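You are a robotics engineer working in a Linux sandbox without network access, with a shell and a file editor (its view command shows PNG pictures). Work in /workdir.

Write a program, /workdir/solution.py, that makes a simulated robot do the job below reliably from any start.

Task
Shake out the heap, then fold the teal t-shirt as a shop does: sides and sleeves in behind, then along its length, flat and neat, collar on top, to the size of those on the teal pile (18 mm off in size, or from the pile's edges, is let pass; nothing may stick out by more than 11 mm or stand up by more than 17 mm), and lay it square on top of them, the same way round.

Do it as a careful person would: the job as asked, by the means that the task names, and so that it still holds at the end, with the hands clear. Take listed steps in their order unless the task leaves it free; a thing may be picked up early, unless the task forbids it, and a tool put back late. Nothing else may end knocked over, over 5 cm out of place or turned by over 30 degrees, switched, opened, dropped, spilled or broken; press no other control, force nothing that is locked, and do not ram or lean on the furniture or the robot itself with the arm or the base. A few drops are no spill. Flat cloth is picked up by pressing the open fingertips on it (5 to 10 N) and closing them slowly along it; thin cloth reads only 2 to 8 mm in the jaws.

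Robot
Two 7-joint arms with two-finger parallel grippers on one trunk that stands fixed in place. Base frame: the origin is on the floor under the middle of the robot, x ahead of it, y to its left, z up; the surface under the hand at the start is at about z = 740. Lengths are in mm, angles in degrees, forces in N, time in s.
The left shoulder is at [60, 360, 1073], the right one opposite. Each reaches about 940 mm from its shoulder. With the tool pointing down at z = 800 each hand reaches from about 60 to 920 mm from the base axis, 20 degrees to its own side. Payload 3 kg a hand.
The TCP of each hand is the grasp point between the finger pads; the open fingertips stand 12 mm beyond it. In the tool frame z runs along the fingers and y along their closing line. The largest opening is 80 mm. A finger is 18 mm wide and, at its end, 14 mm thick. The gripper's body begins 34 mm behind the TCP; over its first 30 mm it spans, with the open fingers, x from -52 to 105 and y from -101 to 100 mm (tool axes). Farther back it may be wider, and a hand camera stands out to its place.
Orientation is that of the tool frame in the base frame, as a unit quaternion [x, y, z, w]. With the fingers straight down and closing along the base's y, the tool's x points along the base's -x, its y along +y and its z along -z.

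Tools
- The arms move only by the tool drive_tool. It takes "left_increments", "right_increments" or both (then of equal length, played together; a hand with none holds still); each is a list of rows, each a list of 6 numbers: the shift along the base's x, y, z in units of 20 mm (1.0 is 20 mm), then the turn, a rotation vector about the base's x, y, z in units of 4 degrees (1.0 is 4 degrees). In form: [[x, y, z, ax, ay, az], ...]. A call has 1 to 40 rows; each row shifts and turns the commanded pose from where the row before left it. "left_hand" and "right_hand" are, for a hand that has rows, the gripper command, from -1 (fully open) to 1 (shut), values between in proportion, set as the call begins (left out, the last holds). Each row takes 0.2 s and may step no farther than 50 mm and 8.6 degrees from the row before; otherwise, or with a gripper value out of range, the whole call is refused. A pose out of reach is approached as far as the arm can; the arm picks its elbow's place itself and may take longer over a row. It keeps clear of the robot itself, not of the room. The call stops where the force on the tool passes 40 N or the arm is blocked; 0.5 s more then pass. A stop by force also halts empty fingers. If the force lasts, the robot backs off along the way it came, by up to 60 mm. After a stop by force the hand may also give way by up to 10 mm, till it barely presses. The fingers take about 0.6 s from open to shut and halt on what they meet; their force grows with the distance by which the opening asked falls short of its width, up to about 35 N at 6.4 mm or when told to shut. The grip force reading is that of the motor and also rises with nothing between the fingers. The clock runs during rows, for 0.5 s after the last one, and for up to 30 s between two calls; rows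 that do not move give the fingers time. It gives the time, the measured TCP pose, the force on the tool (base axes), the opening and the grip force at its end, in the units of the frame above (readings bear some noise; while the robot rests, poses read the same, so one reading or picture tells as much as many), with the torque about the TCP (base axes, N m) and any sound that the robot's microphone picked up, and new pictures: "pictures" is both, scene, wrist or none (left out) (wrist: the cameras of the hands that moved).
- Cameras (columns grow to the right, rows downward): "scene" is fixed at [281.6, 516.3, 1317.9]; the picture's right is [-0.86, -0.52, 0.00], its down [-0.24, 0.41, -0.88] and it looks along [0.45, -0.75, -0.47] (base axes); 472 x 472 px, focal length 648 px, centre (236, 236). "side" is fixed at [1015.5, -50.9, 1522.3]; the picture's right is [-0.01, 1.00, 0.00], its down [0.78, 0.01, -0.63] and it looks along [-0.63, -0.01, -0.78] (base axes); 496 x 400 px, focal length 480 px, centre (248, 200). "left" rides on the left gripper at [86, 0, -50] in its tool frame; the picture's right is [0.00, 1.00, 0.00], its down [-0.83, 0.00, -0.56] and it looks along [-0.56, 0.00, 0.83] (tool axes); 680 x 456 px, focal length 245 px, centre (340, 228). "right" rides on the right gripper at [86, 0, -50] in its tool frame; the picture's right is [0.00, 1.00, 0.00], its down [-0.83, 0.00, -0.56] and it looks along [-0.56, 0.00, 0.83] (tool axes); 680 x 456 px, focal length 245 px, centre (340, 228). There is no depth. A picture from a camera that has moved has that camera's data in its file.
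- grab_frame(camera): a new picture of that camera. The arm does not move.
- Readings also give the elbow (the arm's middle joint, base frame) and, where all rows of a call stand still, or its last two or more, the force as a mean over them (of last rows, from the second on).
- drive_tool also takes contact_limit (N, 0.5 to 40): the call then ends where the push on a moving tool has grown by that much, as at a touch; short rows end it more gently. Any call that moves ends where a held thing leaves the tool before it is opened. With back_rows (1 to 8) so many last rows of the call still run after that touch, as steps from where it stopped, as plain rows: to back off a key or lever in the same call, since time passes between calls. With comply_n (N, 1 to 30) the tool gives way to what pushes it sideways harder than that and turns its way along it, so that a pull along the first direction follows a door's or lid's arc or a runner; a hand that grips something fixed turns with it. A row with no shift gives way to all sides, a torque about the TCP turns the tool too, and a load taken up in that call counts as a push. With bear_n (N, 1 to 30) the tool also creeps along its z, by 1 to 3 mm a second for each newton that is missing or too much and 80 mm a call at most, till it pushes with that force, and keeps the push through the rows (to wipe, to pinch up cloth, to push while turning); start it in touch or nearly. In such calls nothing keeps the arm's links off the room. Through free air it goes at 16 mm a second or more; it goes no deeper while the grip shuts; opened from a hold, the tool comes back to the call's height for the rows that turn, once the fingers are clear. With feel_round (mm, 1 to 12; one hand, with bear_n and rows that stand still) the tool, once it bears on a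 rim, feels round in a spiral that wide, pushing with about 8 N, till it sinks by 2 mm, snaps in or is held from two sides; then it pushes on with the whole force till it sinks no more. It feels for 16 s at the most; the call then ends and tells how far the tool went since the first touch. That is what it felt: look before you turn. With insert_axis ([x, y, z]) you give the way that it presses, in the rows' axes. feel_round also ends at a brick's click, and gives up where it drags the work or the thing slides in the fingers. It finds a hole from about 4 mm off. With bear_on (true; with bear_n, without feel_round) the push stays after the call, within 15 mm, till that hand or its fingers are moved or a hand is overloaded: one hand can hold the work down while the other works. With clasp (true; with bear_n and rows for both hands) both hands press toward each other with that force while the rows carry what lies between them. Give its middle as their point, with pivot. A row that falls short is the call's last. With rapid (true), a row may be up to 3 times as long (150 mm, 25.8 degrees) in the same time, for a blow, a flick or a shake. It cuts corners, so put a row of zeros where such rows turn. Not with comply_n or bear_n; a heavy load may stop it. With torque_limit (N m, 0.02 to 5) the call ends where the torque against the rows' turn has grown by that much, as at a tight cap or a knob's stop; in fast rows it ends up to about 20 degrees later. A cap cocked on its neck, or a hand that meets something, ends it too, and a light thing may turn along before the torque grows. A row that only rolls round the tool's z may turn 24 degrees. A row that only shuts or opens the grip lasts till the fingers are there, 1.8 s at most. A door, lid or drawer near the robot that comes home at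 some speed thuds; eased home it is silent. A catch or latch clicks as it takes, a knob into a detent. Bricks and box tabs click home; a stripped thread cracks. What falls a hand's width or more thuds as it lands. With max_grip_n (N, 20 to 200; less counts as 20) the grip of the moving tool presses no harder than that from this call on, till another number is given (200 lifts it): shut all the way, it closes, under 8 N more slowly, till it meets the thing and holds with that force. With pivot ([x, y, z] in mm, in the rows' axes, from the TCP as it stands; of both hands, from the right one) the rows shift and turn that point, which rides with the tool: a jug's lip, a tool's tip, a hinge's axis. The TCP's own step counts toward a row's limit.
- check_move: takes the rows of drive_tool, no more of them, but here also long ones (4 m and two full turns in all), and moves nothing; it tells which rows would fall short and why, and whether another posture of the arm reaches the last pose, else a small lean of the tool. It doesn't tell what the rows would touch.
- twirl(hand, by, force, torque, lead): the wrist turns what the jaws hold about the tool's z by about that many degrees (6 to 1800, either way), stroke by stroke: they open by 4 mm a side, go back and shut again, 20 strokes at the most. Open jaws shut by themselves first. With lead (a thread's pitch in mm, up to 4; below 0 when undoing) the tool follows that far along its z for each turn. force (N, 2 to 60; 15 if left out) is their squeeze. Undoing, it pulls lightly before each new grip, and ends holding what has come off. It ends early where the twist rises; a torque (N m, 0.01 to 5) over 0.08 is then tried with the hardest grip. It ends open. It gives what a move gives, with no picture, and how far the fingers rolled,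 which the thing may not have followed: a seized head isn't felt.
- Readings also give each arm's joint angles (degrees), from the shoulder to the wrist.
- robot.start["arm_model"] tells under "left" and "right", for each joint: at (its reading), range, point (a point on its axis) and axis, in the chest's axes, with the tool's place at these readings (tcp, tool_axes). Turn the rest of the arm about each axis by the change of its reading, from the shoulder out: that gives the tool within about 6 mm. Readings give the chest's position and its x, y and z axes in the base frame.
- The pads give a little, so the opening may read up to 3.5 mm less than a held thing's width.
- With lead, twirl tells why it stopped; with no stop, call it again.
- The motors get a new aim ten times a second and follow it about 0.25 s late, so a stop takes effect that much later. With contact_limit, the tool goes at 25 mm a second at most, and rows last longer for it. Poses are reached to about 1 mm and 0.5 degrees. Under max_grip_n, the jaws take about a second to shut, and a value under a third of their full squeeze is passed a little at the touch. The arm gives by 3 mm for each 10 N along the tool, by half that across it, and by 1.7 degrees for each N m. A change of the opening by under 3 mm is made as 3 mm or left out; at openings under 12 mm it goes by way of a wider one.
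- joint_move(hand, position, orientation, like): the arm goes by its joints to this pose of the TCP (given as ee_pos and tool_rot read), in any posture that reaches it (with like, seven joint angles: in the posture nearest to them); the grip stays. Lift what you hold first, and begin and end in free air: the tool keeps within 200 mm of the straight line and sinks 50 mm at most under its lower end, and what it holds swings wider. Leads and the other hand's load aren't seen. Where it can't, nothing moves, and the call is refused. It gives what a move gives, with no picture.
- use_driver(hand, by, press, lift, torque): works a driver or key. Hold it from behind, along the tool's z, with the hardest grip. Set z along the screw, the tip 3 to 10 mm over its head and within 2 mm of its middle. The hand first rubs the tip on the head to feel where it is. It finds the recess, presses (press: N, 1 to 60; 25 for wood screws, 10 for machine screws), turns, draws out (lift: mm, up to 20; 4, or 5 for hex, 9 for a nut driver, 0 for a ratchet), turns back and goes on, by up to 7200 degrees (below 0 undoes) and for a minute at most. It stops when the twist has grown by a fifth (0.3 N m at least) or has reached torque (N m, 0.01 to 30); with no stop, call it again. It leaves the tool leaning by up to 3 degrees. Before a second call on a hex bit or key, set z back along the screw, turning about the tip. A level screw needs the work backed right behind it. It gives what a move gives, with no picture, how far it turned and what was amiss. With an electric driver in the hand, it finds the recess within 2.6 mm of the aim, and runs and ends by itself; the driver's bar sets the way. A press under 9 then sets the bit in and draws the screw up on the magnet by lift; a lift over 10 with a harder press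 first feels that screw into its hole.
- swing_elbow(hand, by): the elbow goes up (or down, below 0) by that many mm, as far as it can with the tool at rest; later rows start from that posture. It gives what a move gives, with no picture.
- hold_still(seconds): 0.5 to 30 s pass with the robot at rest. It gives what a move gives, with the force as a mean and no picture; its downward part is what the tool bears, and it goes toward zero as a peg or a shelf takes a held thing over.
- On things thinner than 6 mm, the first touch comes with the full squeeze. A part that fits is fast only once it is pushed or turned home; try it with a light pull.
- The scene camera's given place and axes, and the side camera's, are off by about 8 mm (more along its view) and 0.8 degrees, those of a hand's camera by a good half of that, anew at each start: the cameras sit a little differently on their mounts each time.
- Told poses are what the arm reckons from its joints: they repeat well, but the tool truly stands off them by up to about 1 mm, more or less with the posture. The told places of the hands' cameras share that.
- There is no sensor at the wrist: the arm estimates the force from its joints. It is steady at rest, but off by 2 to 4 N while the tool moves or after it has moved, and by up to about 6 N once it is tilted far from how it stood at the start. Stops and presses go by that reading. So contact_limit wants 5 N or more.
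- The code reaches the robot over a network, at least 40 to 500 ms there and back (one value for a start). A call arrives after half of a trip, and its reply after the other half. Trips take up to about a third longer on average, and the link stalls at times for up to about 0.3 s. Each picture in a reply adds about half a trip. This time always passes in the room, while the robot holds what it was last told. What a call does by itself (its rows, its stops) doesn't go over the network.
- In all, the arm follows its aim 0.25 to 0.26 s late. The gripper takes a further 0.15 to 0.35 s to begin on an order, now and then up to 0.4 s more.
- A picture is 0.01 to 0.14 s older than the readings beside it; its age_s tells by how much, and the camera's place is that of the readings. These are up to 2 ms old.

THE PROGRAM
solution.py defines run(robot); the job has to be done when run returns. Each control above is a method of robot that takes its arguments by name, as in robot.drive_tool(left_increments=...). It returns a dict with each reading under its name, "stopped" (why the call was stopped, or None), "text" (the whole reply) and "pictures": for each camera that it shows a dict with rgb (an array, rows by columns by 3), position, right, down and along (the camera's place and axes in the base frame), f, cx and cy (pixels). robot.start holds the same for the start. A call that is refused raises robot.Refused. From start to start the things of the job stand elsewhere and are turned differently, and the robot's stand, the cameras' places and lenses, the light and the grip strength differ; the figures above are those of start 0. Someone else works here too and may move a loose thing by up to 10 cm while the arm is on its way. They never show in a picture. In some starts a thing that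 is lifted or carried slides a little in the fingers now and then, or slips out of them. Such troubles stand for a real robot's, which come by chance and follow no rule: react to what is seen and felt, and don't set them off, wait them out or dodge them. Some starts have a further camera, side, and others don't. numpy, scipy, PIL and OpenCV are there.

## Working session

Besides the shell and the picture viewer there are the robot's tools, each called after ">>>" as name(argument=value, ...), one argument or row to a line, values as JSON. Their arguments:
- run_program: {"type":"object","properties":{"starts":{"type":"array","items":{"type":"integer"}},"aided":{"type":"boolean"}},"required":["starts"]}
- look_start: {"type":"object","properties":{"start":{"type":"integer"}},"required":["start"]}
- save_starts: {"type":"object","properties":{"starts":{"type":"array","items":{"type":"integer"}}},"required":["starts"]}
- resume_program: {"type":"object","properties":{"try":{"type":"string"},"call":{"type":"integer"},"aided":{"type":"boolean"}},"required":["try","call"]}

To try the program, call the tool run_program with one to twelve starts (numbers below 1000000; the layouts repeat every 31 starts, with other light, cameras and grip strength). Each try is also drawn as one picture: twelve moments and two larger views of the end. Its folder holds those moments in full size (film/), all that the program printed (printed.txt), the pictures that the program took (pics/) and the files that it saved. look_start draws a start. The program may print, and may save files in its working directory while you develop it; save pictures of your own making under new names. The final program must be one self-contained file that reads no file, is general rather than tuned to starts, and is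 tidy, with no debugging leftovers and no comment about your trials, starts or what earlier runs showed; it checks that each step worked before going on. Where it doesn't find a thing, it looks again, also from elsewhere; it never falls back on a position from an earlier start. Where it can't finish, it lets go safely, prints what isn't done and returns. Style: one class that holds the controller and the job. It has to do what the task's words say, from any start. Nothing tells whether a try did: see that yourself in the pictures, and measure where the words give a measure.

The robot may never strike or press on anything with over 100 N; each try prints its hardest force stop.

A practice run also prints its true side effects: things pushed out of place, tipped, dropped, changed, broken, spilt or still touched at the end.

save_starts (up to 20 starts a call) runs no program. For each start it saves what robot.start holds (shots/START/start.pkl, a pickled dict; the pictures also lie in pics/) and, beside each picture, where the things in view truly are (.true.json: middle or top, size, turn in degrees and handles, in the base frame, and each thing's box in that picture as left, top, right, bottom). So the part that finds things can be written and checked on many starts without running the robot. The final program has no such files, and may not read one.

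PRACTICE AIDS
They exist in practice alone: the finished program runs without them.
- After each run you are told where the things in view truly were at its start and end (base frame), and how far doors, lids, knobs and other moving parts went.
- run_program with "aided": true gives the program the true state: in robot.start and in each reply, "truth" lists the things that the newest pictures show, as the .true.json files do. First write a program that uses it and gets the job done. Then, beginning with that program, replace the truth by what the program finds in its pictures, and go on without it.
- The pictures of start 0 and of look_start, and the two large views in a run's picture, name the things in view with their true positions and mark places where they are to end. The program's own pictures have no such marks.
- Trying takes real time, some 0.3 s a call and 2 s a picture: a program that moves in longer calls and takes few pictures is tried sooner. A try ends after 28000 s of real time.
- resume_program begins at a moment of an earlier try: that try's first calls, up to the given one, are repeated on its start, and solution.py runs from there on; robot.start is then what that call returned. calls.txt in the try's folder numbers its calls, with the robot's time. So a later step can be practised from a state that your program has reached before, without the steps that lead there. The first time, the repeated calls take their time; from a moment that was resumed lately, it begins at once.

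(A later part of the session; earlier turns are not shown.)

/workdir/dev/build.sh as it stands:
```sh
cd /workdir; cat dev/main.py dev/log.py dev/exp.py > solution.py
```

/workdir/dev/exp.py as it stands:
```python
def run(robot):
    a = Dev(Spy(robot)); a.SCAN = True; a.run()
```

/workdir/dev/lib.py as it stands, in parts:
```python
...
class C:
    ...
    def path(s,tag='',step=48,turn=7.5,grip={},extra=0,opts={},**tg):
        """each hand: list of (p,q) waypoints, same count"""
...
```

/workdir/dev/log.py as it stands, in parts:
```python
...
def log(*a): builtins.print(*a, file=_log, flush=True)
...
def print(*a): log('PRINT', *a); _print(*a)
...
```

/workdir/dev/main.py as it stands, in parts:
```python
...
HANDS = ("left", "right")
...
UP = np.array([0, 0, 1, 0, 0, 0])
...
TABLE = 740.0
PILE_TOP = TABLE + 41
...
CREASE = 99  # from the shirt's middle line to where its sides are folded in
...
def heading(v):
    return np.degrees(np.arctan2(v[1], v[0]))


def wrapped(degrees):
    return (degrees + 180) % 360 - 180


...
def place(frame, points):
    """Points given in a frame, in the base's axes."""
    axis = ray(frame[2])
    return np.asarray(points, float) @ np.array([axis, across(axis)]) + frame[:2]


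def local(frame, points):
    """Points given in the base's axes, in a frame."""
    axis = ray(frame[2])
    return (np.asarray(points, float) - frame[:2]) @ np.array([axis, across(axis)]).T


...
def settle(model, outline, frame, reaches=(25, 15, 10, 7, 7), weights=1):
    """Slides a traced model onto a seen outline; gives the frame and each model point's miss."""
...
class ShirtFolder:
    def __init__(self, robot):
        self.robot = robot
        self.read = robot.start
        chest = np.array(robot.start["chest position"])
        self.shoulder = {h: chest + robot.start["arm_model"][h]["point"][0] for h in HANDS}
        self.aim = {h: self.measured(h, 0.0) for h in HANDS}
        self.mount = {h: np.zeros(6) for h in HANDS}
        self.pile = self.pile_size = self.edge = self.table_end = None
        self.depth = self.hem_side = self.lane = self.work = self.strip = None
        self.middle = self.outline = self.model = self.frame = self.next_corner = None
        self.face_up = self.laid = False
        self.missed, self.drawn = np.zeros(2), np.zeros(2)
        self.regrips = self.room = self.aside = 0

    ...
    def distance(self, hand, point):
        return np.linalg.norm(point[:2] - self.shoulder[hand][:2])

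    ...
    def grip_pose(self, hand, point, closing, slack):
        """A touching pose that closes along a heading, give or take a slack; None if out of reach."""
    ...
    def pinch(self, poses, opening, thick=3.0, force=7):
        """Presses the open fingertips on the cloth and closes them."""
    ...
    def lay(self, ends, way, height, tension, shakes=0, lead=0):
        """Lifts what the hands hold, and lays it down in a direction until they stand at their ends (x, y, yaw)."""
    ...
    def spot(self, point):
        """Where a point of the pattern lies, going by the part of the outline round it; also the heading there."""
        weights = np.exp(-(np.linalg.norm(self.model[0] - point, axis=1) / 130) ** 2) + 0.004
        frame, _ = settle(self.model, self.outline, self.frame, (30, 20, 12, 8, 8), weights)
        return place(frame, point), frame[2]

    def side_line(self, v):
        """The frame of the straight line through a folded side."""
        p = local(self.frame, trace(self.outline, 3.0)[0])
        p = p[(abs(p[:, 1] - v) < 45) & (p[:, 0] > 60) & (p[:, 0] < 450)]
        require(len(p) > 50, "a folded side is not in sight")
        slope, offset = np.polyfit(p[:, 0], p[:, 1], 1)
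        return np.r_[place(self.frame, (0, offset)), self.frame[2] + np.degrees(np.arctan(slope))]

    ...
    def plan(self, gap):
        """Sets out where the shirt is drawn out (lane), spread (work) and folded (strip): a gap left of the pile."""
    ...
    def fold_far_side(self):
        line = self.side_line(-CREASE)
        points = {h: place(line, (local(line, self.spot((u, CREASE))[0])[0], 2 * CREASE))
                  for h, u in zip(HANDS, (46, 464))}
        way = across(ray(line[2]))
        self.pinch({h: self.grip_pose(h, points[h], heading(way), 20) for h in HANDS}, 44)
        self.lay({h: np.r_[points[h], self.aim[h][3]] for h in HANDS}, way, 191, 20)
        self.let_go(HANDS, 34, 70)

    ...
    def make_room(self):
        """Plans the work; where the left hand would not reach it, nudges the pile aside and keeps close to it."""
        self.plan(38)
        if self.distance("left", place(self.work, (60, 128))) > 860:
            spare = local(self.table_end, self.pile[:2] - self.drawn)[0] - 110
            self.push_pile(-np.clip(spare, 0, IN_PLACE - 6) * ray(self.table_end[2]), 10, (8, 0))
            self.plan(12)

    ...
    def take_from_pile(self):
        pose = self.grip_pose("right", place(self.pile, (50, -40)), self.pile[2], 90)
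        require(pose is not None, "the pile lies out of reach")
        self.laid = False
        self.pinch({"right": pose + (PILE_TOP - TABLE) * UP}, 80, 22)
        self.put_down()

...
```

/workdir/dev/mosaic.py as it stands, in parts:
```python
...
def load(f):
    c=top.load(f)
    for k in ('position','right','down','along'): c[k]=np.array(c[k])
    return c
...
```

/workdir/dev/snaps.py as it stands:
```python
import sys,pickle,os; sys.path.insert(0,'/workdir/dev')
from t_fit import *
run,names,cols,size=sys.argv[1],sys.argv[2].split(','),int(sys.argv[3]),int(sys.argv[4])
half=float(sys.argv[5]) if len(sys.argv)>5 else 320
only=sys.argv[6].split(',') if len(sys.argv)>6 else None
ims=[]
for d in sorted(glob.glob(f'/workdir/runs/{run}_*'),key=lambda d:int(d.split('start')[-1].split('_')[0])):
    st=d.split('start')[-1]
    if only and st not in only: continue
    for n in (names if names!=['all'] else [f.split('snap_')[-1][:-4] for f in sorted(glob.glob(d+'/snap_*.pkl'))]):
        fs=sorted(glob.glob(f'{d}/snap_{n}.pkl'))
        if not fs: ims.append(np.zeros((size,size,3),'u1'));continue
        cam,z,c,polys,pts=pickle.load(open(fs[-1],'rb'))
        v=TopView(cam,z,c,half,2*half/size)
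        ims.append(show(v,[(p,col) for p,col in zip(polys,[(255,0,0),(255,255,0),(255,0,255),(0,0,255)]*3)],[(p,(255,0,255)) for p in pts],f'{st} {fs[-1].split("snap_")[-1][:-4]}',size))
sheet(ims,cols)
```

```bash
cd /workdir; sed -n 80,104p runs/051_start286/log.txt | cut -c1-200; cat > /tmp/skew.py <<'E'
import re,sys,glob,pickle,numpy as np
sys.path.insert(0,'/workdir/dev')
from main import *
for f in sorted(glob.glob('/workdir/runs/051_start*/log.txt')+glob.glob('/workdir/runs/048_start*/log.txt')):
    L=open(f).read().split('\n'); T=None; st=None
    for i,l in enumerate(L):
        if l.startswith('      T'): 
            T=[np.array(eval(x)) for x in re.findall(r'\[[-\d, ]+\]',l)]
            if st==1: T1=T; st=2
        if l.startswith('fit two'): T0=T; st=1; P=[]
        if 'POSE' in l and st: P.append(np.array(eval(l.split('POSE')[1])))
        if 'TRUE' in l and st==2 and len(P)>=2:
            a=[np.array(eval(x)) for x in re.findall(r'\[[-\d, ]+\]',l)]
            fr=np.r_[(P[0][:2]+P[1][:2])/2, heading(P[0][:2]-P[1][:2])-90]
            q=lambda p: np.round(local(fr,p[:2])).astype(int).tolist()
            print(f[14:27], 'before neck',q(T0[4]),'hem',q(T0[0]),q(T0[1]),'| after neck',q(T1[4]),'hem',q(T1[0]),q(T1[1]),'| end neck',a[6].tolist(),'hem mid',((a[4]+a[5])/2).tolist(), 'fr',int(fr[2]), 'twist', int(wrapped(P[1][3]-fr[2]-90)))
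            st=None
E
python3 /tmp/skew.py
```

```text
      T [479, -57, 750] [547, -109, 742] [774, 185, 750] [777, 158, 741] n [825, 264, 748] 0.53 766.0 
PILE True (array([ 492.9, -245.3,  -53.4]), [224, 200]) drawn [-33, -24] [([494, -245], -142.0), ([498, -254], -144.0)]
#55 swing/withdraw joint_move 
#56 swing/withdraw joint_move 
#57 look/look r5 t=131.8 (1.7/2) l:[597, 92, 1102] F[0, 1, 1] w80.1 r:[500, -400, 1020] F[0, -1, 1] w80.1
      C [754, 312, 745] [430, -19, 749] [567, -147, 748] [892, 164, 744] [463, 187]
      T [479, -57, 750] [547, -109, 742] [774, 185, 750] [777, 158, 741] n [825, 264, 748] 0.53 766.0 
fit two 0.91 [840, 258, 226] True
STATE 05two 57
#58 swing/take_middle joint_move 
#59 pinch/pinch r4 t=137.9 (1.5/1) l:[619, 150, 785] F[0, 1, 0] w75.9
#60 pinch/pinch r2 t=139.0 (1.1/6) l:[620, 149, 760] F[0, 0, 0] w75.9
#61 pinch/pinch r1 t=141.8 (2.8/38) l:[621, 149, 756] F[2, 2, 11] w6.9
   joints ([0, 41, 20, 113, -27, 30, -7], [327, 332, 1259]) ([-26, -15, 20, 143, 7, 52, -140], [64, -330, 1398]) 0 0 POSE [619, 150, 752, -45, 0, 0]
#62 reaches/take_middle check_move every row is in reach
#63 take_middle/fold_onto_pile r4 t=143.5 (1.7/22) l:[617, 149, 790] F[0, 2, 0] w6.9
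#64 take_middle/fold_onto_pile r7 t=145.7 (2.2/20) r:[736, 32, 861] F[0, 0, -2] w75.9
      C [699, 296, 756] [439, 30, 744] [561, -132, 743] [868, 181, 747] [371, 202]
      T [482, -16, 752] [547, -100, 742] [745, 177, 748] [761, 151, 741] n [777, 266, 750] 0.49 814.0 
#65 pinch/pinch r4 t=147.3 (1.6/15) r:[735, 34, 785] F[1, -1, 0] w75.9
#66 pinch/pinch r2 t=148.4 (1.1/10) r:[735, 35, 760] F[1, 0, 3] w75.9
#67 pinch/pinch r1 t=151.1 (2.7/31) r:[736, 35, 757] F[3, 0, 9] w7.5
   joints ([-22, 42, 37, 124, -18, 13, -25], [320, 413, 1263]) ([20, 72, 20, 51, -22, 59, -97], [355, -222, 1094]) 225 78 POSE [735, 34, 752, 135, 0, 0]
#68 take_middle/fold_onto_pile r1 t=152.1 (1.0/15) r:[735, 34, 776] F[0, 0, 0] w6.9
#69 reaches/fold_onto_pile check_move every row is in reach
048_start128/ before neck [222, 5] hem [-256, 46] [-237, -35] | after neck [194, 43] hem [-233, 69] [-229, -28] | end neck [109, -3] hem mid [90.5, 23.0] fr 88 twist 0
048_start128/ before neck [216, -4] hem [-259, 33] [-243, -61] | after neck [186, 37] hem [-232, 63] [-237, -53] | end neck [99, 1] hem mid [95.5, 31.5] fr 89 twist 0
048_start145/ before neck [225, -6] hem [-246, 29] [-249, -46] | after neck [190, 38] hem [-218, 58] [-243, -34] | end neck [109, 4] hem mid [101.0, 6.0] fr 89 twist 0
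048_start246/ before neck [219, -20] hem [-245, 53] [-244, -106] | after neck [191, 22] hem [-216, 77] [-240, -86] | end neck [101, -17] hem mid [85.5, -21.5] fr 45 twist 36
048_start97/l before neck [222, -20] hem [-244, 3] [-215, -111] | after neck [194, 28] hem [-224, 38] [-218, -109] | end neck [115, 2] hem mid [83.5, -32.0] fr -268 twist 0
051_start215/ before neck [220, 3] hem [-249, 28] [-248, -48] | after neck [198, 33] hem [-223, 55] [-238, -35] | end neck [106, -10] hem mid [106.0, -8.5] fr 43 twist 35
051_start224/ before neck [217, 4] hem [-253, 36] [-230, -54] | after neck [194, 38] hem [-225, 55] [-225, -44] | end neck [114, 4] hem mid [120.0, 0.5] fr 45 twist 0
051_start254/ before neck [225, -5] hem [-251, 42] [-245, -40] | after neck [203, 28] hem [-220, 74] [-240, -36] | end neck [112, -5] hem mid [103.5, 5.5] fr 90 twist 0
051_start255/ before neck [214, 11] hem [-252, 30] [-231, -47] | after neck [186, 45] hem [-220, 62] [-223, -37] | end neck [104, 33] hem mid [103.0, -18.0] fr 45 twist 0
051_start255/ before neck [214, 24] hem [-248, 21] [-236, -54] | after neck [181, 54] hem [-221, 49] [-229, -44] | end neck [99, 28] hem mid [107.0, -39.0] fr 45 twist 0
051_start261/ before neck [222, -3] hem [-254, 42] [-242, -43] | after neck [187, 42] hem [-221, 74] [-234, -35] | end neck [105, -3] hem mid [114.5, -3.0] fr 89 twist 0
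051_start262/ before neck [218, -4] hem [-259, 34] [-245, -30] | after neck [182, 40] hem [-225, 58] [-243, -28] | end neck [97, -3] hem mid [113.5, -25.0] fr 90 twist 0
051_start277/ before neck [218, 10] hem [-249, 29] [-235, -37] | after neck [194, 43] hem [-219, 52] [-231, -32] | end neck [112, 16] hem mid [104.0, -1.5] fr 45 twist 36
051_start285/ before neck [221, -12] hem [-258, 53] [-248, -31] | after neck [194, 28] hem [-231, 69] [-244, -29] | end neck [107, -6] hem mid [117.0, -11.5] fr 88 twist 0
051_start286/ before neck [226, 17] hem [-245, 35] [-234, -50] | after neck [194, 52] hem [-214, 62] [-228, -44] | end neck [109, 19] hem mid [97.0, -7.0] fr 45 twist 0
051_start292/ before neck [224, -1] hem [-249, 27] [-246, -36] | after neck [185, 45] hem [-224, 57] [-236, -25] | end neck [106, -12] hem mid [97.5, 2.0] fr 88 twist 0
051_start293/ before neck [222, -7] hem [-252, 38] [-240, -33] | after neck [190, 35] hem [-227, 67] [-237, -31] | end neck [107, -7] hem mid [117.0, 2.0] fr 89 twist 0
051_start308/ before neck [217, 13] hem [-250, 29] [-246, -58] | after neck [190, 46] hem [-223, 60] [-243, -53] | end neck [100, 6] hem mid [112.5, -15.5] fr 44 twist 35
```

```bash
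cd /workdir; python3 dev/snaps.py 051 all 6 315 330 286,224,277,308,293
```

```text
(no output)
```

View /tmp/m.png

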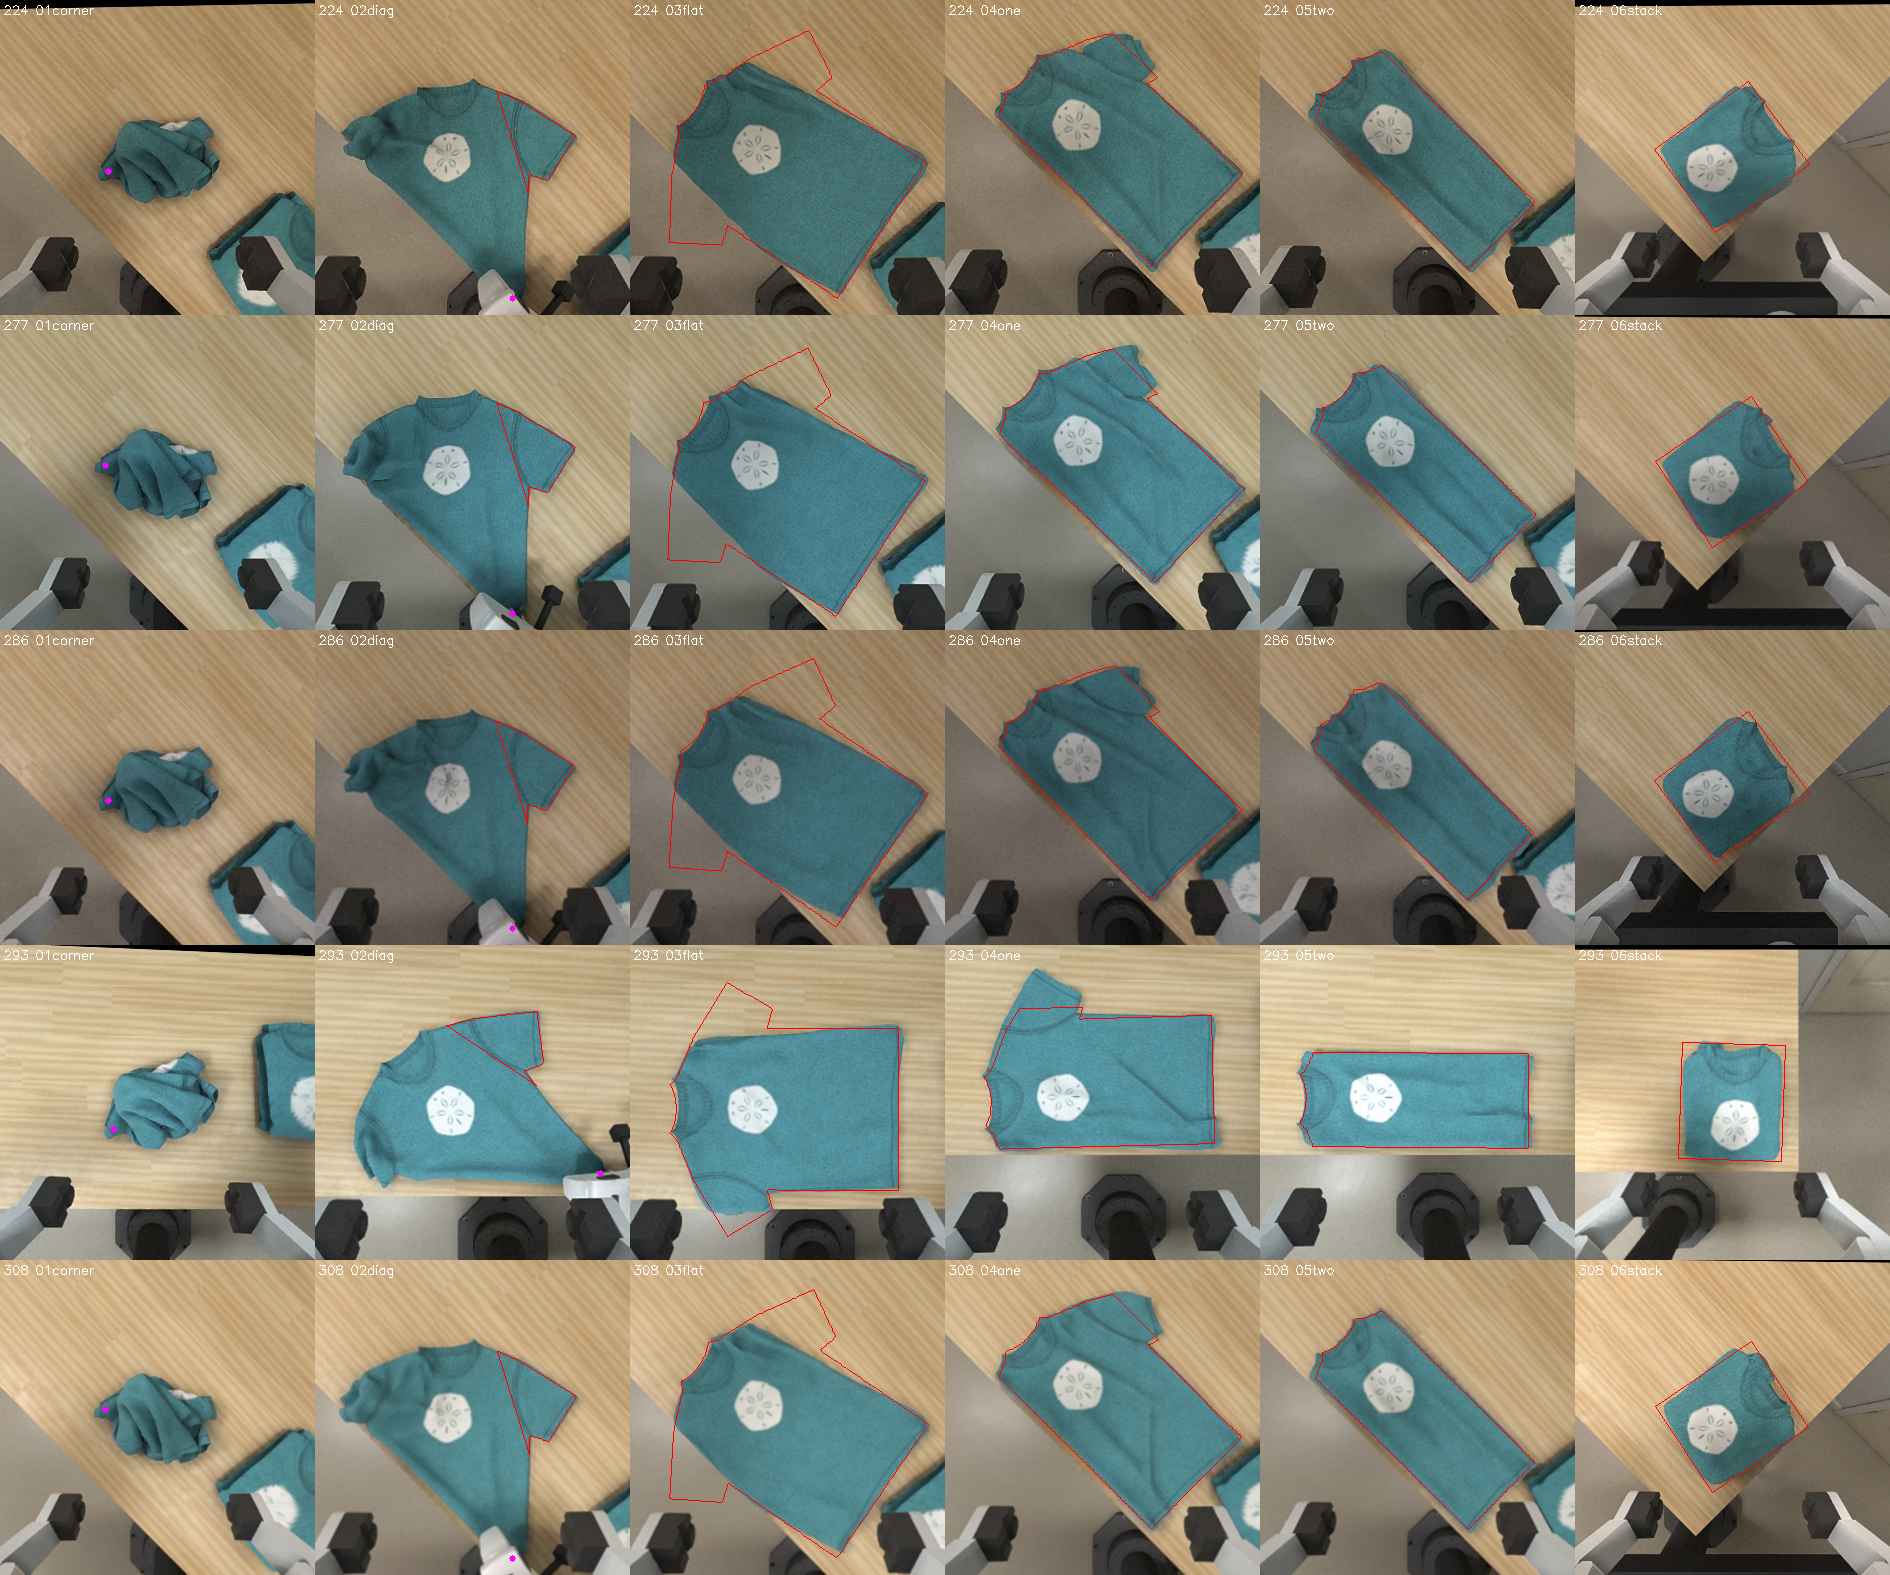

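```bash
cd /workdir; cat > /tmp/neck.py <<'E'
import re,sys,glob,pickle,numpy as np,os
sys.path.insert(0,'/workdir/dev')
from main import *
for f in sorted(glob.glob('/workdir/runs/051_start*/log.txt')+glob.glob('/workdir/runs/048_start*/log.txt')+glob.glob('/workdir/runs/04[567]_start*/log.txt')):
    L=open(f).read().split('\n'); T=None; row=None
    for i,l in enumerate(L):
        if l.startswith('      T'): T=[np.array(eval(x)) for x in re.findall(r'\[[-\d, ]+\]',l)]
        if l.startswith('STATE') and 'one' in l and T is not None:
            a=ShirtFolder.__new__(ShirtFolder); a.__dict__.update(pickle.load(open(os.path.dirname(f)+f'/state_{l.split()[1]}.pkl','rb')))
            try: line=a.side_line(-CREASE)
            except Exception: row=None; continue
            v=lambda p: int(round(local(line,p[:2])[1]))
            def loc(point,r):
                w=np.exp(-(np.linalg.norm(a.model[0]-point,axis=1)/r)**2)+0.0005
                fr,_=settle(a.model,a.outline,a.frame,(30,20,12,8,8),w); return place(fr,point)
            row=f"{f[14:27]} edge {int(a.edge[2]):4d} trueneck {v(T[4])} spot {v(a.spot((46,CREASE))[0])} hem {v(a.spot((464,CREASE))[0])} c60 {v(loc((5,51),50))-51} {v(loc((5,-51),50))+51} mid {v(loc((5,0),60))}"
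        if 'widths' in l and row: row+=' | '+' '.join(l.split()[6:9])+' max '+l.split()[-1]
        if 'TRUE' in l and row:
            c=[np.array(eval(x)) for x in re.findall(r'\[[-\d, ]+\]',l)]
            print(row,'neck',c[6][1]); row=None
E
python3 /tmp/neck.py
```

```text
047_start100/ edge  -45 trueneck 99 spot 193 hem 207 c60 95 93 mid 93 | -113/108 -112/109 -113/111 max 226 neck -10
047_start53/l edge    0 trueneck 95 spot 201 hem 202 c60 102 91 mid 95 | -118/100 -120/99 -114/100 max 221 neck -9
047_start69/l edge  -45 trueneck 97 spot 198 hem 203 c60 101 92 mid 94 | -111/111 -114/112 -114/114 max 229 neck 17
047_start7/lo edge  -45 trueneck 101 spot 189 hem 195 c60 87 95 mid 91 | -110/111 -114/113 -111/114 max 228 neck 13
048_start128/ edge    0 trueneck 91 spot 201 hem 207 c60 101 90 mid 95 | -109/98 -110/98 -112/98 max 212 neck -3
048_start128/ edge    0 trueneck 93 spot 200 hem 198 c60 103 90 mid 95 | -100/104 -100/106 -97/103 max 205 neck 1
048_start145/ edge    0 trueneck 93 spot 198 hem 189 c60 101 90 mid 94 | -102/108 -104/111 -102/112 max 216 neck 4
048_start246/ edge  -45 trueneck 107 spot 203 hem 179 c60 112 99 mid 103 | -112/97 -111/99 -105/100 max 213 neck -17
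048_start97/l edge    0 trueneck 101 spot 198 hem 219 c60 98 101 mid 100 | -110/106 -115/110 -115/112 max 229 neck 2
051_start215/ edge  -45 trueneck 99 spot 201 hem 194 c60 106 96 mid 100 | -110/101 -112/104 -112/104 max 216 neck -10
051_start224/ edge  -45 trueneck 94 spot 195 hem 204 c60 96 87 mid 89 | -116/113 -117/112 -117/114 max 232 neck 4
051_start254/ edge    0 trueneck 95 spot 199 hem 205 c60 100 95 mid 96 | -102/112 -102/113 -101/111 max 215 neck -5
051_start255/ edge  -45 trueneck 96 spot 196 hem 194 c60 99 90 mid 94 | -106/118 -105/121 -105/124 max 229 neck 33
051_start255/ edge  -45 trueneck 93 spot 197 hem 199 c60 102 91 mid 94 | -108/118 -111/118 -107/115 max 229 neck 28
051_start261/ edge    0 trueneck 97 spot 198 hem 201 c60 104 93 mid 96 | -100/104 -102/106 -103/107 max 211 neck -3
051_start262/ edge    0 trueneck 100 spot 201 hem 202 c60 106 95 mid 99 | -101/105 -102/105 -101/106 max 207 neck -3
051_start277/ edge  -45 trueneck 98 spot 198 hem 203 c60 101 94 mid 95 | -113/112 -114/115 -110/117 max 230 neck 16
051_start285/ edge    0 trueneck 100 spot 200 hem 211 c60 105 92 mid 96 | -110/101 -111/103 -112/104 max 215 neck -6
051_start286/ edge  -45 trueneck 96 spot 191 hem 193 c60 89 90 mid 88 | -101/113 -103/114 -103/117 max 220 neck 19
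051_start292/ edge    0 trueneck 96 spot 201 hem 198 c60 104 96 mid 99 | -102/97 -103/96 -104/97 max 200 neck -12
051_start293/ edge    0 trueneck 97 spot 198 hem 204 c60 102 89 mid 93 | -101/102 -102/102 -101/103 max 205 neck -7
051_start308/ edge  -45 trueneck 92 spot 194 hem 191 c60 99 87 mid 91 | -111/111 -111/114 -110/116 max 227 neck 6
```

```bash
cd /workdir; python3 - <<'E'
s=open('dev/main.py').read()
old=s[s.index("        self.pinch({h: self.grip_pose(h, points[h], heading(way), 20) for h in HANDS}, 44)\n"):s.index("        self.lay({h: np.r_[points[h], self.aim[h][3]] for h in HANDS}, way, 191, 20)")]
new='''        slack = {"left": 13 * self.cramped, "right": 0}  # a hand short of reach lays the far shoulder down loosely
        self.pinch({h: self.grip_pose(h, points[h] - slack[h] * way, heading(way), 20) for h in HANDS}, 44)
'''
s=s.replace(old,new)
s=s.replace("self.face_up = self.laid = False","self.face_up = self.laid = self.cramped = False")
s=s.replace('''        self.plan(38)
        if self.distance("left", place(self.work, (60, 128))) > 860:
''','''        self.plan(38)
        self.cramped = self.cramped or self.distance("left", place(self.work, (60, 128))) > 860
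        if self.cramped:
''')
s=s.replace('''self.pinch({"right": pose + (PILE_TOP - TABLE) * UP}, 80, 22)''','''self.pinch({"right": pose + (PILE_TOP - TABLE) * UP}, 80, 12, 10)''')
open('dev/main.py','w').write(s)
E
diff dev/main_051.py dev/main.py; grep -h -B2 'fit flat' runs/051_start*/log.txt | grep ' T ' | awk '{print $(NF-1)}' | tr '\n' ' '; grep -h '^pile' runs/051_start2{77,15}/log.txt runs/051_start308/log.txt
```

```text
359c359
<         self.face_up = self.laid = False
---
>         self.face_up = self.laid = self.cramped = False
808c808,809
<         self.pinch({h: self.grip_pose(h, points[h], heading(way), 20) for h in HANDS}, 44)
---
>         slack = {"left": 13 * self.cramped, "right": 0}  # a hand short of reach lays the far shoulder down loosely
>         self.pinch({h: self.grip_pose(h, points[h] - slack[h] * way, heading(way), 20) for h in HANDS}, 44)
950c951,952
<         if self.distance("left", place(self.work, (60, 128))) > 860:
---
>         self.cramped = self.cramped or self.distance("left", place(self.work, (60, 128))) > 860
>         if self.cramped:
994c996
<         self.pinch({"right": pose + (PILE_TOP - TABLE) * UP}, 80, 22)
---
>         self.pinch({"right": pose + (PILE_TOP - TABLE) * UP}, 80, 12, 10)
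0.8 0.81 0.83 0.82 0.76 0.77 0.83 0.76 0.83 0.84 0.81 0.86 0.79 0.81 0.86 0.8 pile [ 557.17433258 -169.3107314   -52.41054964] [226.78235546 199.0557155 ] edge [176, -176, -45] work [936, 366, -129] strip [895, 383, -135] lane [602, -22, 61] end [68, 68, 45] depth 183
pile [ 523.16514912 -191.14260784  -56.08313617] [223.19457387 199.2290748 ] edge [176, -176, -45] work [894, 324, -129] strip [853, 340, -135] lane [569, -30, 57] end [68, 68, 45] depth 183
pile [ 556.36381493 -167.60369244  -52.57019039] [226.70309468 198.73786416] edge [171, -174, -46] work [940, 363, -130] strip [897, 382, -136] lane [600, -23, 61] end [75, 74, 44] depth 186
pile [ 524.70422329 -191.35637612  -55.50472178] [222.61452233 198.98138314] edge [171, -174, -46] work [897, 321, -130] strip [854, 340, -136] lane [566, -30, 57] end [75, 74, 44] depth 186
pile [ 556.67788687 -167.97705532  -52.68984395] [227.64092389 199.688274  ] edge [174, -174, -45] work [937, 367, -130] strip [894, 386, -135] lane [600, -19, 61] end [68, 68, 45] depth 186
pile [ 525.88184761 -191.36545158  -56.00915684] [223.33389843 199.5780824 ] edge [174, -174, -45] work [895, 325, -130] strip [852, 344, -135] lane [568, -27, 57] end [68, 68, 45] depth 186
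```

```bash
cd /workdir; cat > /tmp/cr.py <<'E'
import re,sys,glob,numpy as np
sys.path.insert(0,'/workdir/dev')
from main import *
out={}
for f in sorted(glob.glob('/workdir/runs/0[345]*_start*/log.txt')):
    st=int(f.split('start')[1].split('/')[0].split('_')[0])
    for l in open(f):
        if l.startswith('pile [') and 'edge' in l:
            g=re.findall(r'\[([^\]]+)\]',l)
            a=ShirtFolder.__new__(ShirtFolder); a.shoulder={'left':np.array([60,360,1073.]),'right':np.array([60,-360,1073.])}
            try:
                a.pile=np.array(g[0].split(),float); a.pile_size=np.array(g[1].split(),float); a.edge=np.array(eval(g[2]),float)
                a.plan(38)
            except Exception as e: break
            out.setdefault(st%31,[]).append(int(a.distance('left',place(a.work,(60,128))))); break
for k in sorted(out): print(k, min(out[k]), max(out[k]), end=' | ')
E
python3 /tmp/cr.py; cp dev/main.py dev/main_052.py; sh dev/build.sh; timeout 500 python3 dev/dry.py 0 2>&1 | tail -5; tail -3 /tmp/dry_start0/log.txt
```

```text
0 744 744 | 1 632 632 | 2 745 745 | 3 702 705 | 4 702 707 | 5 744 744 | 6 746 746 | 7 938 947 | 8 655 655 | 9 743 743 | 10 650 654 | 11 743 743 | 12 746 746 | 13 748 748 | 14 746 746 | 15 704 704 | 16 743 743 | 17 743 743 | 18 704 707 | 19 746 746 | 20 746 746 | 21 746 746 | 22 656 656 | 23 702 702 | 24 745 745 | 25 743 743 | 26 653 653 | 27 743 743 | 28 744 744 | 29 943 951 | 30 653 653 |    widths -92/91 -92/92 -91/91 -91/92 -91/92 -91/92 -91/92 -91/91 - length 207 max 184
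STACK [-105, -92] [102, 93] print [[-38, 1]]
STATE 06stack 85
```

>>> run_program(
  starts=[131,162,193,122,153,184,249,258,260,266,270,275],
  aided=true,
)

```text
start 131: the program ran to its end; ended at 1011 s after 403 calls; force stops 3, the hardest at 58 N; side effects: none; picture: runs/052_start131/film.png
truly, at the start (base frame, mm): teal t-shirt middle [707.0, -8.0, 770.0], its own corners (two of the hem, then the upper outer ends) [[645.0, 42.0, 742.0], [685.0, -30.0, 745.0], [661.0, -82.0, 741.0], [693.0, 96.0, 741.0]], the middle of its top edge [787.0, -71.0, 749.0], 18% lying open; folded teal t-shirt middle [526.0, -219.0, 771.0], turned -138.0 degrees; folded teal t-shirt middle [533.0, -225.0, 750.0], turned -140.0 degrees
truly, at the end (base frame, mm): teal t-shirt middle [492.0, -239.0, 794.0], its own corners (two of the hem, then the upper outer ends) [[601.0, -319.0, 785.0], [494.0, -365.0, 783.0], [555.0, -213.0, 795.0], [521.0, -266.0, 796.0]], the middle of its top edge [541.0, -341.0, 790.0], 27% lying open; folded teal t-shirt middle [495.0, -243.0, 771.0], turned -141.0 degrees; folded teal t-shirt middle [499.0, -252.0, 750.0], turned -144.0 degrees
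Setback: the cloth lies out of reach.
Setback: a pinch came up empty.
Setback: the hands did not hold a sleeve and the hem.
Setback: the hands did not hold a sleeve and the hem.
Setback: the hands did not hold a sleeve and the hem.
Setback: the shirt does not lie flat.
Setback: the shirt did not fall open.
Setback: a pinch came up empty.
Setback: the hands did not hold a sleeve and the hem.
Setback: a pinch came up empty.
Setback: the hands did not hold a sleeve and the hem.
Setback: the hands did not hold a sleeve and the hem.

start 162: the program ran to its end; ended at 245 s after 91 calls; force stops 1, the hardest at 40 N; side effects: none; picture: runs/052_start162/film.png
truly, at the start (base frame, mm): teal t-shirt middle [707.0, -8.0, 770.0], its own corners (two of the hem, then the upper outer ends) [[645.0, 42.0, 742.0], [685.0, -30.0, 745.0], [661.0, -81.0, 741.0], [693.0, 96.0, 741.0]], the middle of its top edge [787.0, -71.0, 749.0], 18% lying open; folded teal t-shirt middle [526.0, -219.0, 771.0], turned -138.0 degrees; folded teal t-shirt middle [533.0, -225.0, 750.0], turned -140.0 degrees
truly, at the end (base frame, mm): teal t-shirt middle [490.0, -238.0, 794.0], its own corners (two of the hem, then the upper outer ends) [[590.0, -319.0, 785.0], [515.0, -353.0, 801.0], [530.0, -278.0, 798.0], [529.0, -237.0, 795.0]], the middle of its top edge [565.0, -312.0, 812.0], 28% lying open; folded teal t-shirt middle [494.0, -241.0, 771.0], turned -141.0 degrees; folded teal t-shirt middle [498.0, -251.0, 750.0], turned -144.0 degrees

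start 193: the program ran to its end; ended at 872 s after 379 calls; force stops 1, the hardest at 40 N; side effects: class pile was pushed out of place; picture: runs/052_start193/film.png
truly, at the start (base frame, mm): teal t-shirt middle [707.0, -8.0, 770.0], its own corners (two of the hem, then the upper outer ends) [[645.0, 42.0, 742.0], [685.0, -30.0, 745.0], [661.0, -82.0, 741.0], [693.0, 96.0, 741.0]], the middle of its top edge [787.0, -71.0, 749.0], 18% lying open; folded teal t-shirt middle [526.0, -219.0, 771.0], turned -138.0 degrees; folded teal t-shirt middle [533.0, -225.0, 750.0], turned -140.0 degrees
truly, at the end (base frame, mm): teal t-shirt middle [615.0, 99.0, 746.0], its own corners (two of the hem, then the upper outer ends) [[810.0, 221.0, 742.0], [788.0, 224.0, 749.0], [619.0, -45.0, 750.0], [652.0, -45.0, 741.0]], the middle of its top edge [436.0, 50.0, 737.0], 49% lying open; folded teal t-shirt middle [489.0, -264.0, 771.0], turned -145.0 degrees; folded teal t-shirt middle [488.0, -275.0, 750.0], turned -145.0 degrees
Setback: the cloth lies out of reach.
Setback: a pinch came up empty.
Setback: the hands did not hold a sleeve and the hem.
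Setback: the hands did not hold a sleeve and the hem.
Setback: the shirt does not lie flat.
Setback: the hands did not hold a sleeve and the hem.
Setback: the hands did not hold a sleeve and the hem.
Setback: the shirt does not lie flat.
Setback: the shirt is not where it was laid.
Setback: the hands did not hold a sleeve and the hem.
Setback: the hands did not hold a sleeve and the hem.
Setback: the hands did not hold a sleeve and the hem.
Setback: the hands did not hold a sleeve and the hem.
Setback: the hands did not hold a sleeve and the hem.
Not done: the shirt does not lie folded on the pile.

start 122: the program ran to its end; ended at 242 s after 91 calls; force stops 1, the hardest at 40 N; side effects: none; picture: runs/052_start122/film.png
truly, at the start (base frame, mm): teal t-shirt middle [687.0, 64.0, 770.0], its own corners (two of the hem, then the upper outer ends) [[649.0, 135.0, 742.0], [658.0, 52.0, 745.0], [616.0, 14.0, 741.0], [714.0, 165.0, 741.0]], the middle of its top edge [736.0, -25.0, 749.0], 18% lying open; folded teal t-shirt middle [557.0, -167.0, 771.0], turned -140.0 degrees; folded teal t-shirt middle [562.0, -175.0, 750.0], turned -143.0 degrees
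truly, at the end (base frame, mm): teal t-shirt middle [520.0, -183.0, 794.0], its own corners (two of the hem, then the upper outer ends) [[674.0, -242.0, 785.0], [504.0, -308.0, 785.0], [572.0, -219.0, 790.0], [529.0, -222.0, 787.0]], the middle of its top edge [575.0, -283.0, 793.0], 27% lying open; folded teal t-shirt middle [524.0, -189.0, 771.0], turned -144.0 degrees; folded teal t-shirt middle [527.0, -199.0, 750.0], turned -147.0 degrees

start 153: the program ran to its end; ended at 240 s after 91 calls; force stops 1, the hardest at 40 N; side effects: none; picture: runs/052_start153/film.png
truly, at the start (base frame, mm): teal t-shirt middle [687.0, 64.0, 770.0], its own corners (two of the hem, then the upper outer ends) [[649.0, 135.0, 742.0], [658.0, 52.0, 745.0], [616.0, 14.0, 741.0], [714.0, 165.0, 741.0]], the middle of its top edge [736.0, -25.0, 749.0], 18% lying open; folded teal t-shirt middle [557.0, -167.0, 771.0], turned -140.0 degrees; folded teal t-shirt middle [562.0, -175.0, 750.0], turned -143.0 degrees
truly, at the end (base frame, mm): teal t-shirt middle [514.0, -182.0, 793.0], its own corners (two of the hem, then the upper outer ends) [[607.0, -281.0, 787.0], [500.0, -301.0, 787.0], [573.0, -195.0, 798.0], [519.0, -227.0, 786.0]], the middle of its top edge [585.0, -279.0, 791.0], 27% lying open; folded teal t-shirt middle [524.0, -189.0, 771.0], turned -144.0 degrees; folded teal t-shirt middle [527.0, -200.0, 750.0], turned -147.0 degrees

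start 184: the program ran to its end; ended at 853 s after 365 calls; force stops 2, the hardest at 51 N; side effects: none; picture: runs/052_start184/film.png
truly, at the start (base frame, mm): teal t-shirt middle [687.0, 64.0, 770.0], its own corners (two of the hem, then the upper outer ends) [[649.0, 135.0, 742.0], [658.0, 52.0, 745.0], [616.0, 14.0, 741.0], [714.0, 165.0, 741.0]], the middle of its top edge [736.0, -25.0, 749.0], 18% lying open; folded teal t-shirt middle [557.0, -167.0, 771.0], turned -140.0 degrees; folded teal t-shirt middle [562.0, -175.0, 750.0], turned -143.0 degrees
truly, at the end (base frame, mm): teal t-shirt middle [696.0, 178.0, 747.0], its own corners (two of the hem, then the upper outer ends) [[846.0, 121.0, 747.0], [799.0, 398.0, 757.0], [892.0, 104.0, 741.0], [483.0, 74.0, 744.0]], the middle of its top edge [628.0, 16.0, 747.0], 54% lying open; folded teal t-shirt middle [524.0, -191.0, 771.0], turned -144.0 degrees; folded teal t-shirt middle [527.0, -201.0, 750.0], turned -147.0 degrees
Setback: the hands did not hold a sleeve and the hem.
Setback: a pinch came up empty.
Setback: the hands did not hold a sleeve and the hem.
Setback: a pinch came up empty.
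Setback: the hands did not hold a sleeve and the hem.
Setback: the shirt does not lie flat.
Setback: the hands did not hold a sleeve and the hem.
Setback: the hands did not hold a sleeve and the hem.
Setback: the hands did not hold a sleeve and the hem.
Setback: the hands did not hold a sleeve and the hem.
Setback: the hands did not hold a sleeve and the hem.
Setback: the hands did not hold a sleeve and the hem.
Setback: the hands did not hold a sleeve and the hem.
Setback: the hands did not hold a sleeve and the hem.
Not done: the shirt does not lie folded on the pile.

start 249: the program ran to its end; ended at 207 s after 90 calls; force stops 1, the hardest at 40 N; side effects: none; picture: runs/052_start249/film.png
truly, at the start (base frame, mm): teal t-shirt middle [431.0, -31.0, 770.0], its own corners (two of the hem, then the upper outer ends) [[354.0, -8.0, 742.0], [419.0, -59.0, 745.0], [416.0, -116.0, 741.0], [379.0, 60.0, 741.0]], the middle of its top edge [529.0, -59.0, 749.0], 18% lying open; folded teal t-shirt middle [476.0, -321.0, 771.0], turned -90.0 degrees; folded teal t-shirt middle [485.0, -317.0, 750.0], turned -92.0 degrees
truly, at the end (base frame, mm): teal t-shirt middle [463.0, -325.0, 793.0], its own corners (two of the hem, then the upper outer ends) [[586.0, -272.0, 788.0], [574.0, -367.0, 791.0], [504.0, -287.0, 799.0], [513.0, -322.0, 790.0]], the middle of its top edge [580.0, -346.0, 790.0], 27% lying open; folded teal t-shirt middle [476.0, -321.0, 771.0], turned -90.0 degrees; folded teal t-shirt middle [485.0, -317.0, 750.0], turned -92.0 degrees

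start 258: the program ran to its end; ended at 222 s after 85 calls; force stops 0; side effects: none; picture: runs/052_start258/film.png
truly, at the start (base frame, mm): teal t-shirt middle [539.0, 95.0, 770.0], its own corners (two of the hem, then the upper outer ends) [[472.0, 140.0, 742.0], [518.0, 72.0, 745.0], [499.0, 18.0, 741.0], [516.0, 198.0, 741.0]], the middle of its top edge [624.0, 39.0, 749.0], 18% lying open; folded teal t-shirt middle [525.0, -174.0, 771.0], turned -87.0 degrees; folded teal t-shirt middle [535.0, -168.0, 750.0], turned -90.0 degrees
truly, at the end (base frame, mm): teal t-shirt middle [513.0, -176.0, 793.0], its own corners (two of the hem, then the upper outer ends) [[641.0, -111.0, 785.0], [630.0, -226.0, 790.0], [556.0, -138.0, 797.0], [528.0, -185.0, 789.0]], the middle of its top edge [634.0, -179.0, 785.0], 27% lying open; folded teal t-shirt middle [525.0, -174.0, 771.0], turned -87.0 degrees; folded teal t-shirt middle [535.0, -168.0, 750.0], turned -90.0 degrees

start 260: the program ran to its end; ended at 203 s after 85 calls; force stops 0; side effects: none; picture: runs/052_start260/film.png
truly, at the start (base frame, mm): teal t-shirt middle [683.0, -41.0, 770.0], its own corners (two of the hem, then the upper outer ends) [[614.0, 1.0, 742.0], [663.0, -65.0, 745.0], [646.0, -120.0, 741.0], [655.0, 60.0, 741.0]], the middle of its top edge [770.0, -93.0, 749.0], 18% lying open; folded teal t-shirt middle [612.0, -330.0, 771.0], turned -83.0 degrees; folded teal t-shirt middle [624.0, -320.0, 750.0], turned -86.0 degrees
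truly, at the end (base frame, mm): teal t-shirt middle [598.0, -336.0, 794.0], its own corners (two of the hem, then the upper outer ends) [[725.0, -254.0, 789.0], [725.0, -398.0, 788.0], [639.0, -335.0, 795.0], [643.0, -342.0, 789.0]], the middle of its top edge [715.0, -331.0, 796.0], 27% lying open; folded teal t-shirt middle [612.0, -330.0, 771.0], turned -83.0 degrees; folded teal t-shirt middle [624.0, -320.0, 750.0], turned -86.0 degrees

start 266: the program ran to its end; ended at 198 s after 98 calls; force stops 1, the hardest at 40 N; side effects: none; picture: runs/052_start266/film.png
truly, at the start (base frame, mm): teal t-shirt middle [594.0, 110.0, 770.0], its own corners (two of the hem, then the upper outer ends) [[517.0, 134.0, 742.0], [582.0, 82.0, 745.0], [579.0, 25.0, 741.0], [543.0, 202.0, 741.0]], the middle of its top edge [692.0, 81.0, 749.0], 18% lying open; folded teal t-shirt middle [572.0, -134.0, 771.0], turned -91.0 degrees; folded teal t-shirt middle [581.0, -131.0, 750.0], turned -93.0 degrees
truly, at the end (base frame, mm): teal t-shirt middle [552.0, -130.0, 793.0], its own corners (two of the hem, then the upper outer ends) [[677.0, -92.0, 786.0], [662.0, -150.0, 787.0], [592.0, -95.0, 796.0], [584.0, -125.0, 787.0]], the middle of its top edge [673.0, -144.0, 789.0], 27% lying open; folded teal t-shirt middle [572.0, -134.0, 771.0], turned -91.0 degrees; folded teal t-shirt middle [581.0, -131.0, 750.0], turned -93.0 degrees

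start 270: the program ran to its end; ended at 186 s after 86 calls; force stops 1, the hardest at 40 N; side effects: none; picture: runs/052_start270/film.png
truly, at the start (base frame, mm): teal t-shirt middle [526.0, 42.0, 770.0], its own corners (two of the hem, then the upper outer ends) [[446.0, 51.0, 742.0], [519.0, 12.0, 745.0], [526.0, -45.0, 741.0], [458.0, 122.0, 741.0]], the middle of its top edge [627.0, 32.0, 749.0], 18% lying open; folded teal t-shirt middle [457.0, -307.0, 771.0], turned -90.0 degrees; folded teal t-shirt middle [466.0, -304.0, 750.0], turned -93.0 degrees
truly, at the end (base frame, mm): teal t-shirt middle [440.0, -305.0, 793.0], its own corners (two of the hem, then the upper outer ends) [[541.0, -225.0, 787.0], [549.0, -327.0, 789.0], [485.0, -259.0, 805.0], [467.0, -298.0, 786.0]], the middle of its top edge [559.0, -315.0, 783.0], 27% lying open; folded teal t-shirt middle [457.0, -307.0, 771.0], turned -90.0 degrees; folded teal t-shirt middle [466.0, -304.0, 750.0], turned -93.0 degrees

start 275: the program ran to its end; ended at 205 s after 85 calls; force stops 0; side effects: none; picture: runs/052_start275/film.png
truly, at the start (base frame, mm): teal t-shirt middle [694.0, 101.0, 770.0], its own corners (two of the hem, then the upper outer ends) [[613.0, 96.0, 742.0], [692.0, 70.0, 745.0], [709.0, 15.0, 741.0], [614.0, 168.0, 741.0]], the middle of its top edge [795.0, 107.0, 749.0], 17% lying open; folded teal t-shirt middle [634.0, -184.0, 771.0], turned -84.0 degrees; folded teal t-shirt middle [646.0, -175.0, 750.0], turned -87.0 degrees
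truly, at the end (base frame, mm): teal t-shirt middle [617.0, -188.0, 793.0], its own corners (two of the hem, then the upper outer ends) [[746.0, -111.0, 786.0], [733.0, -216.0, 793.0], [644.0, -153.0, 797.0], [643.0, -170.0, 789.0]], the middle of its top edge [734.0, -189.0, 787.0], 28% lying open; folded teal t-shirt middle [634.0, -184.0, 771.0], turned -84.0 degrees; folded teal t-shirt middle [646.0, -175.0, 750.0], turned -87.0 degrees
```

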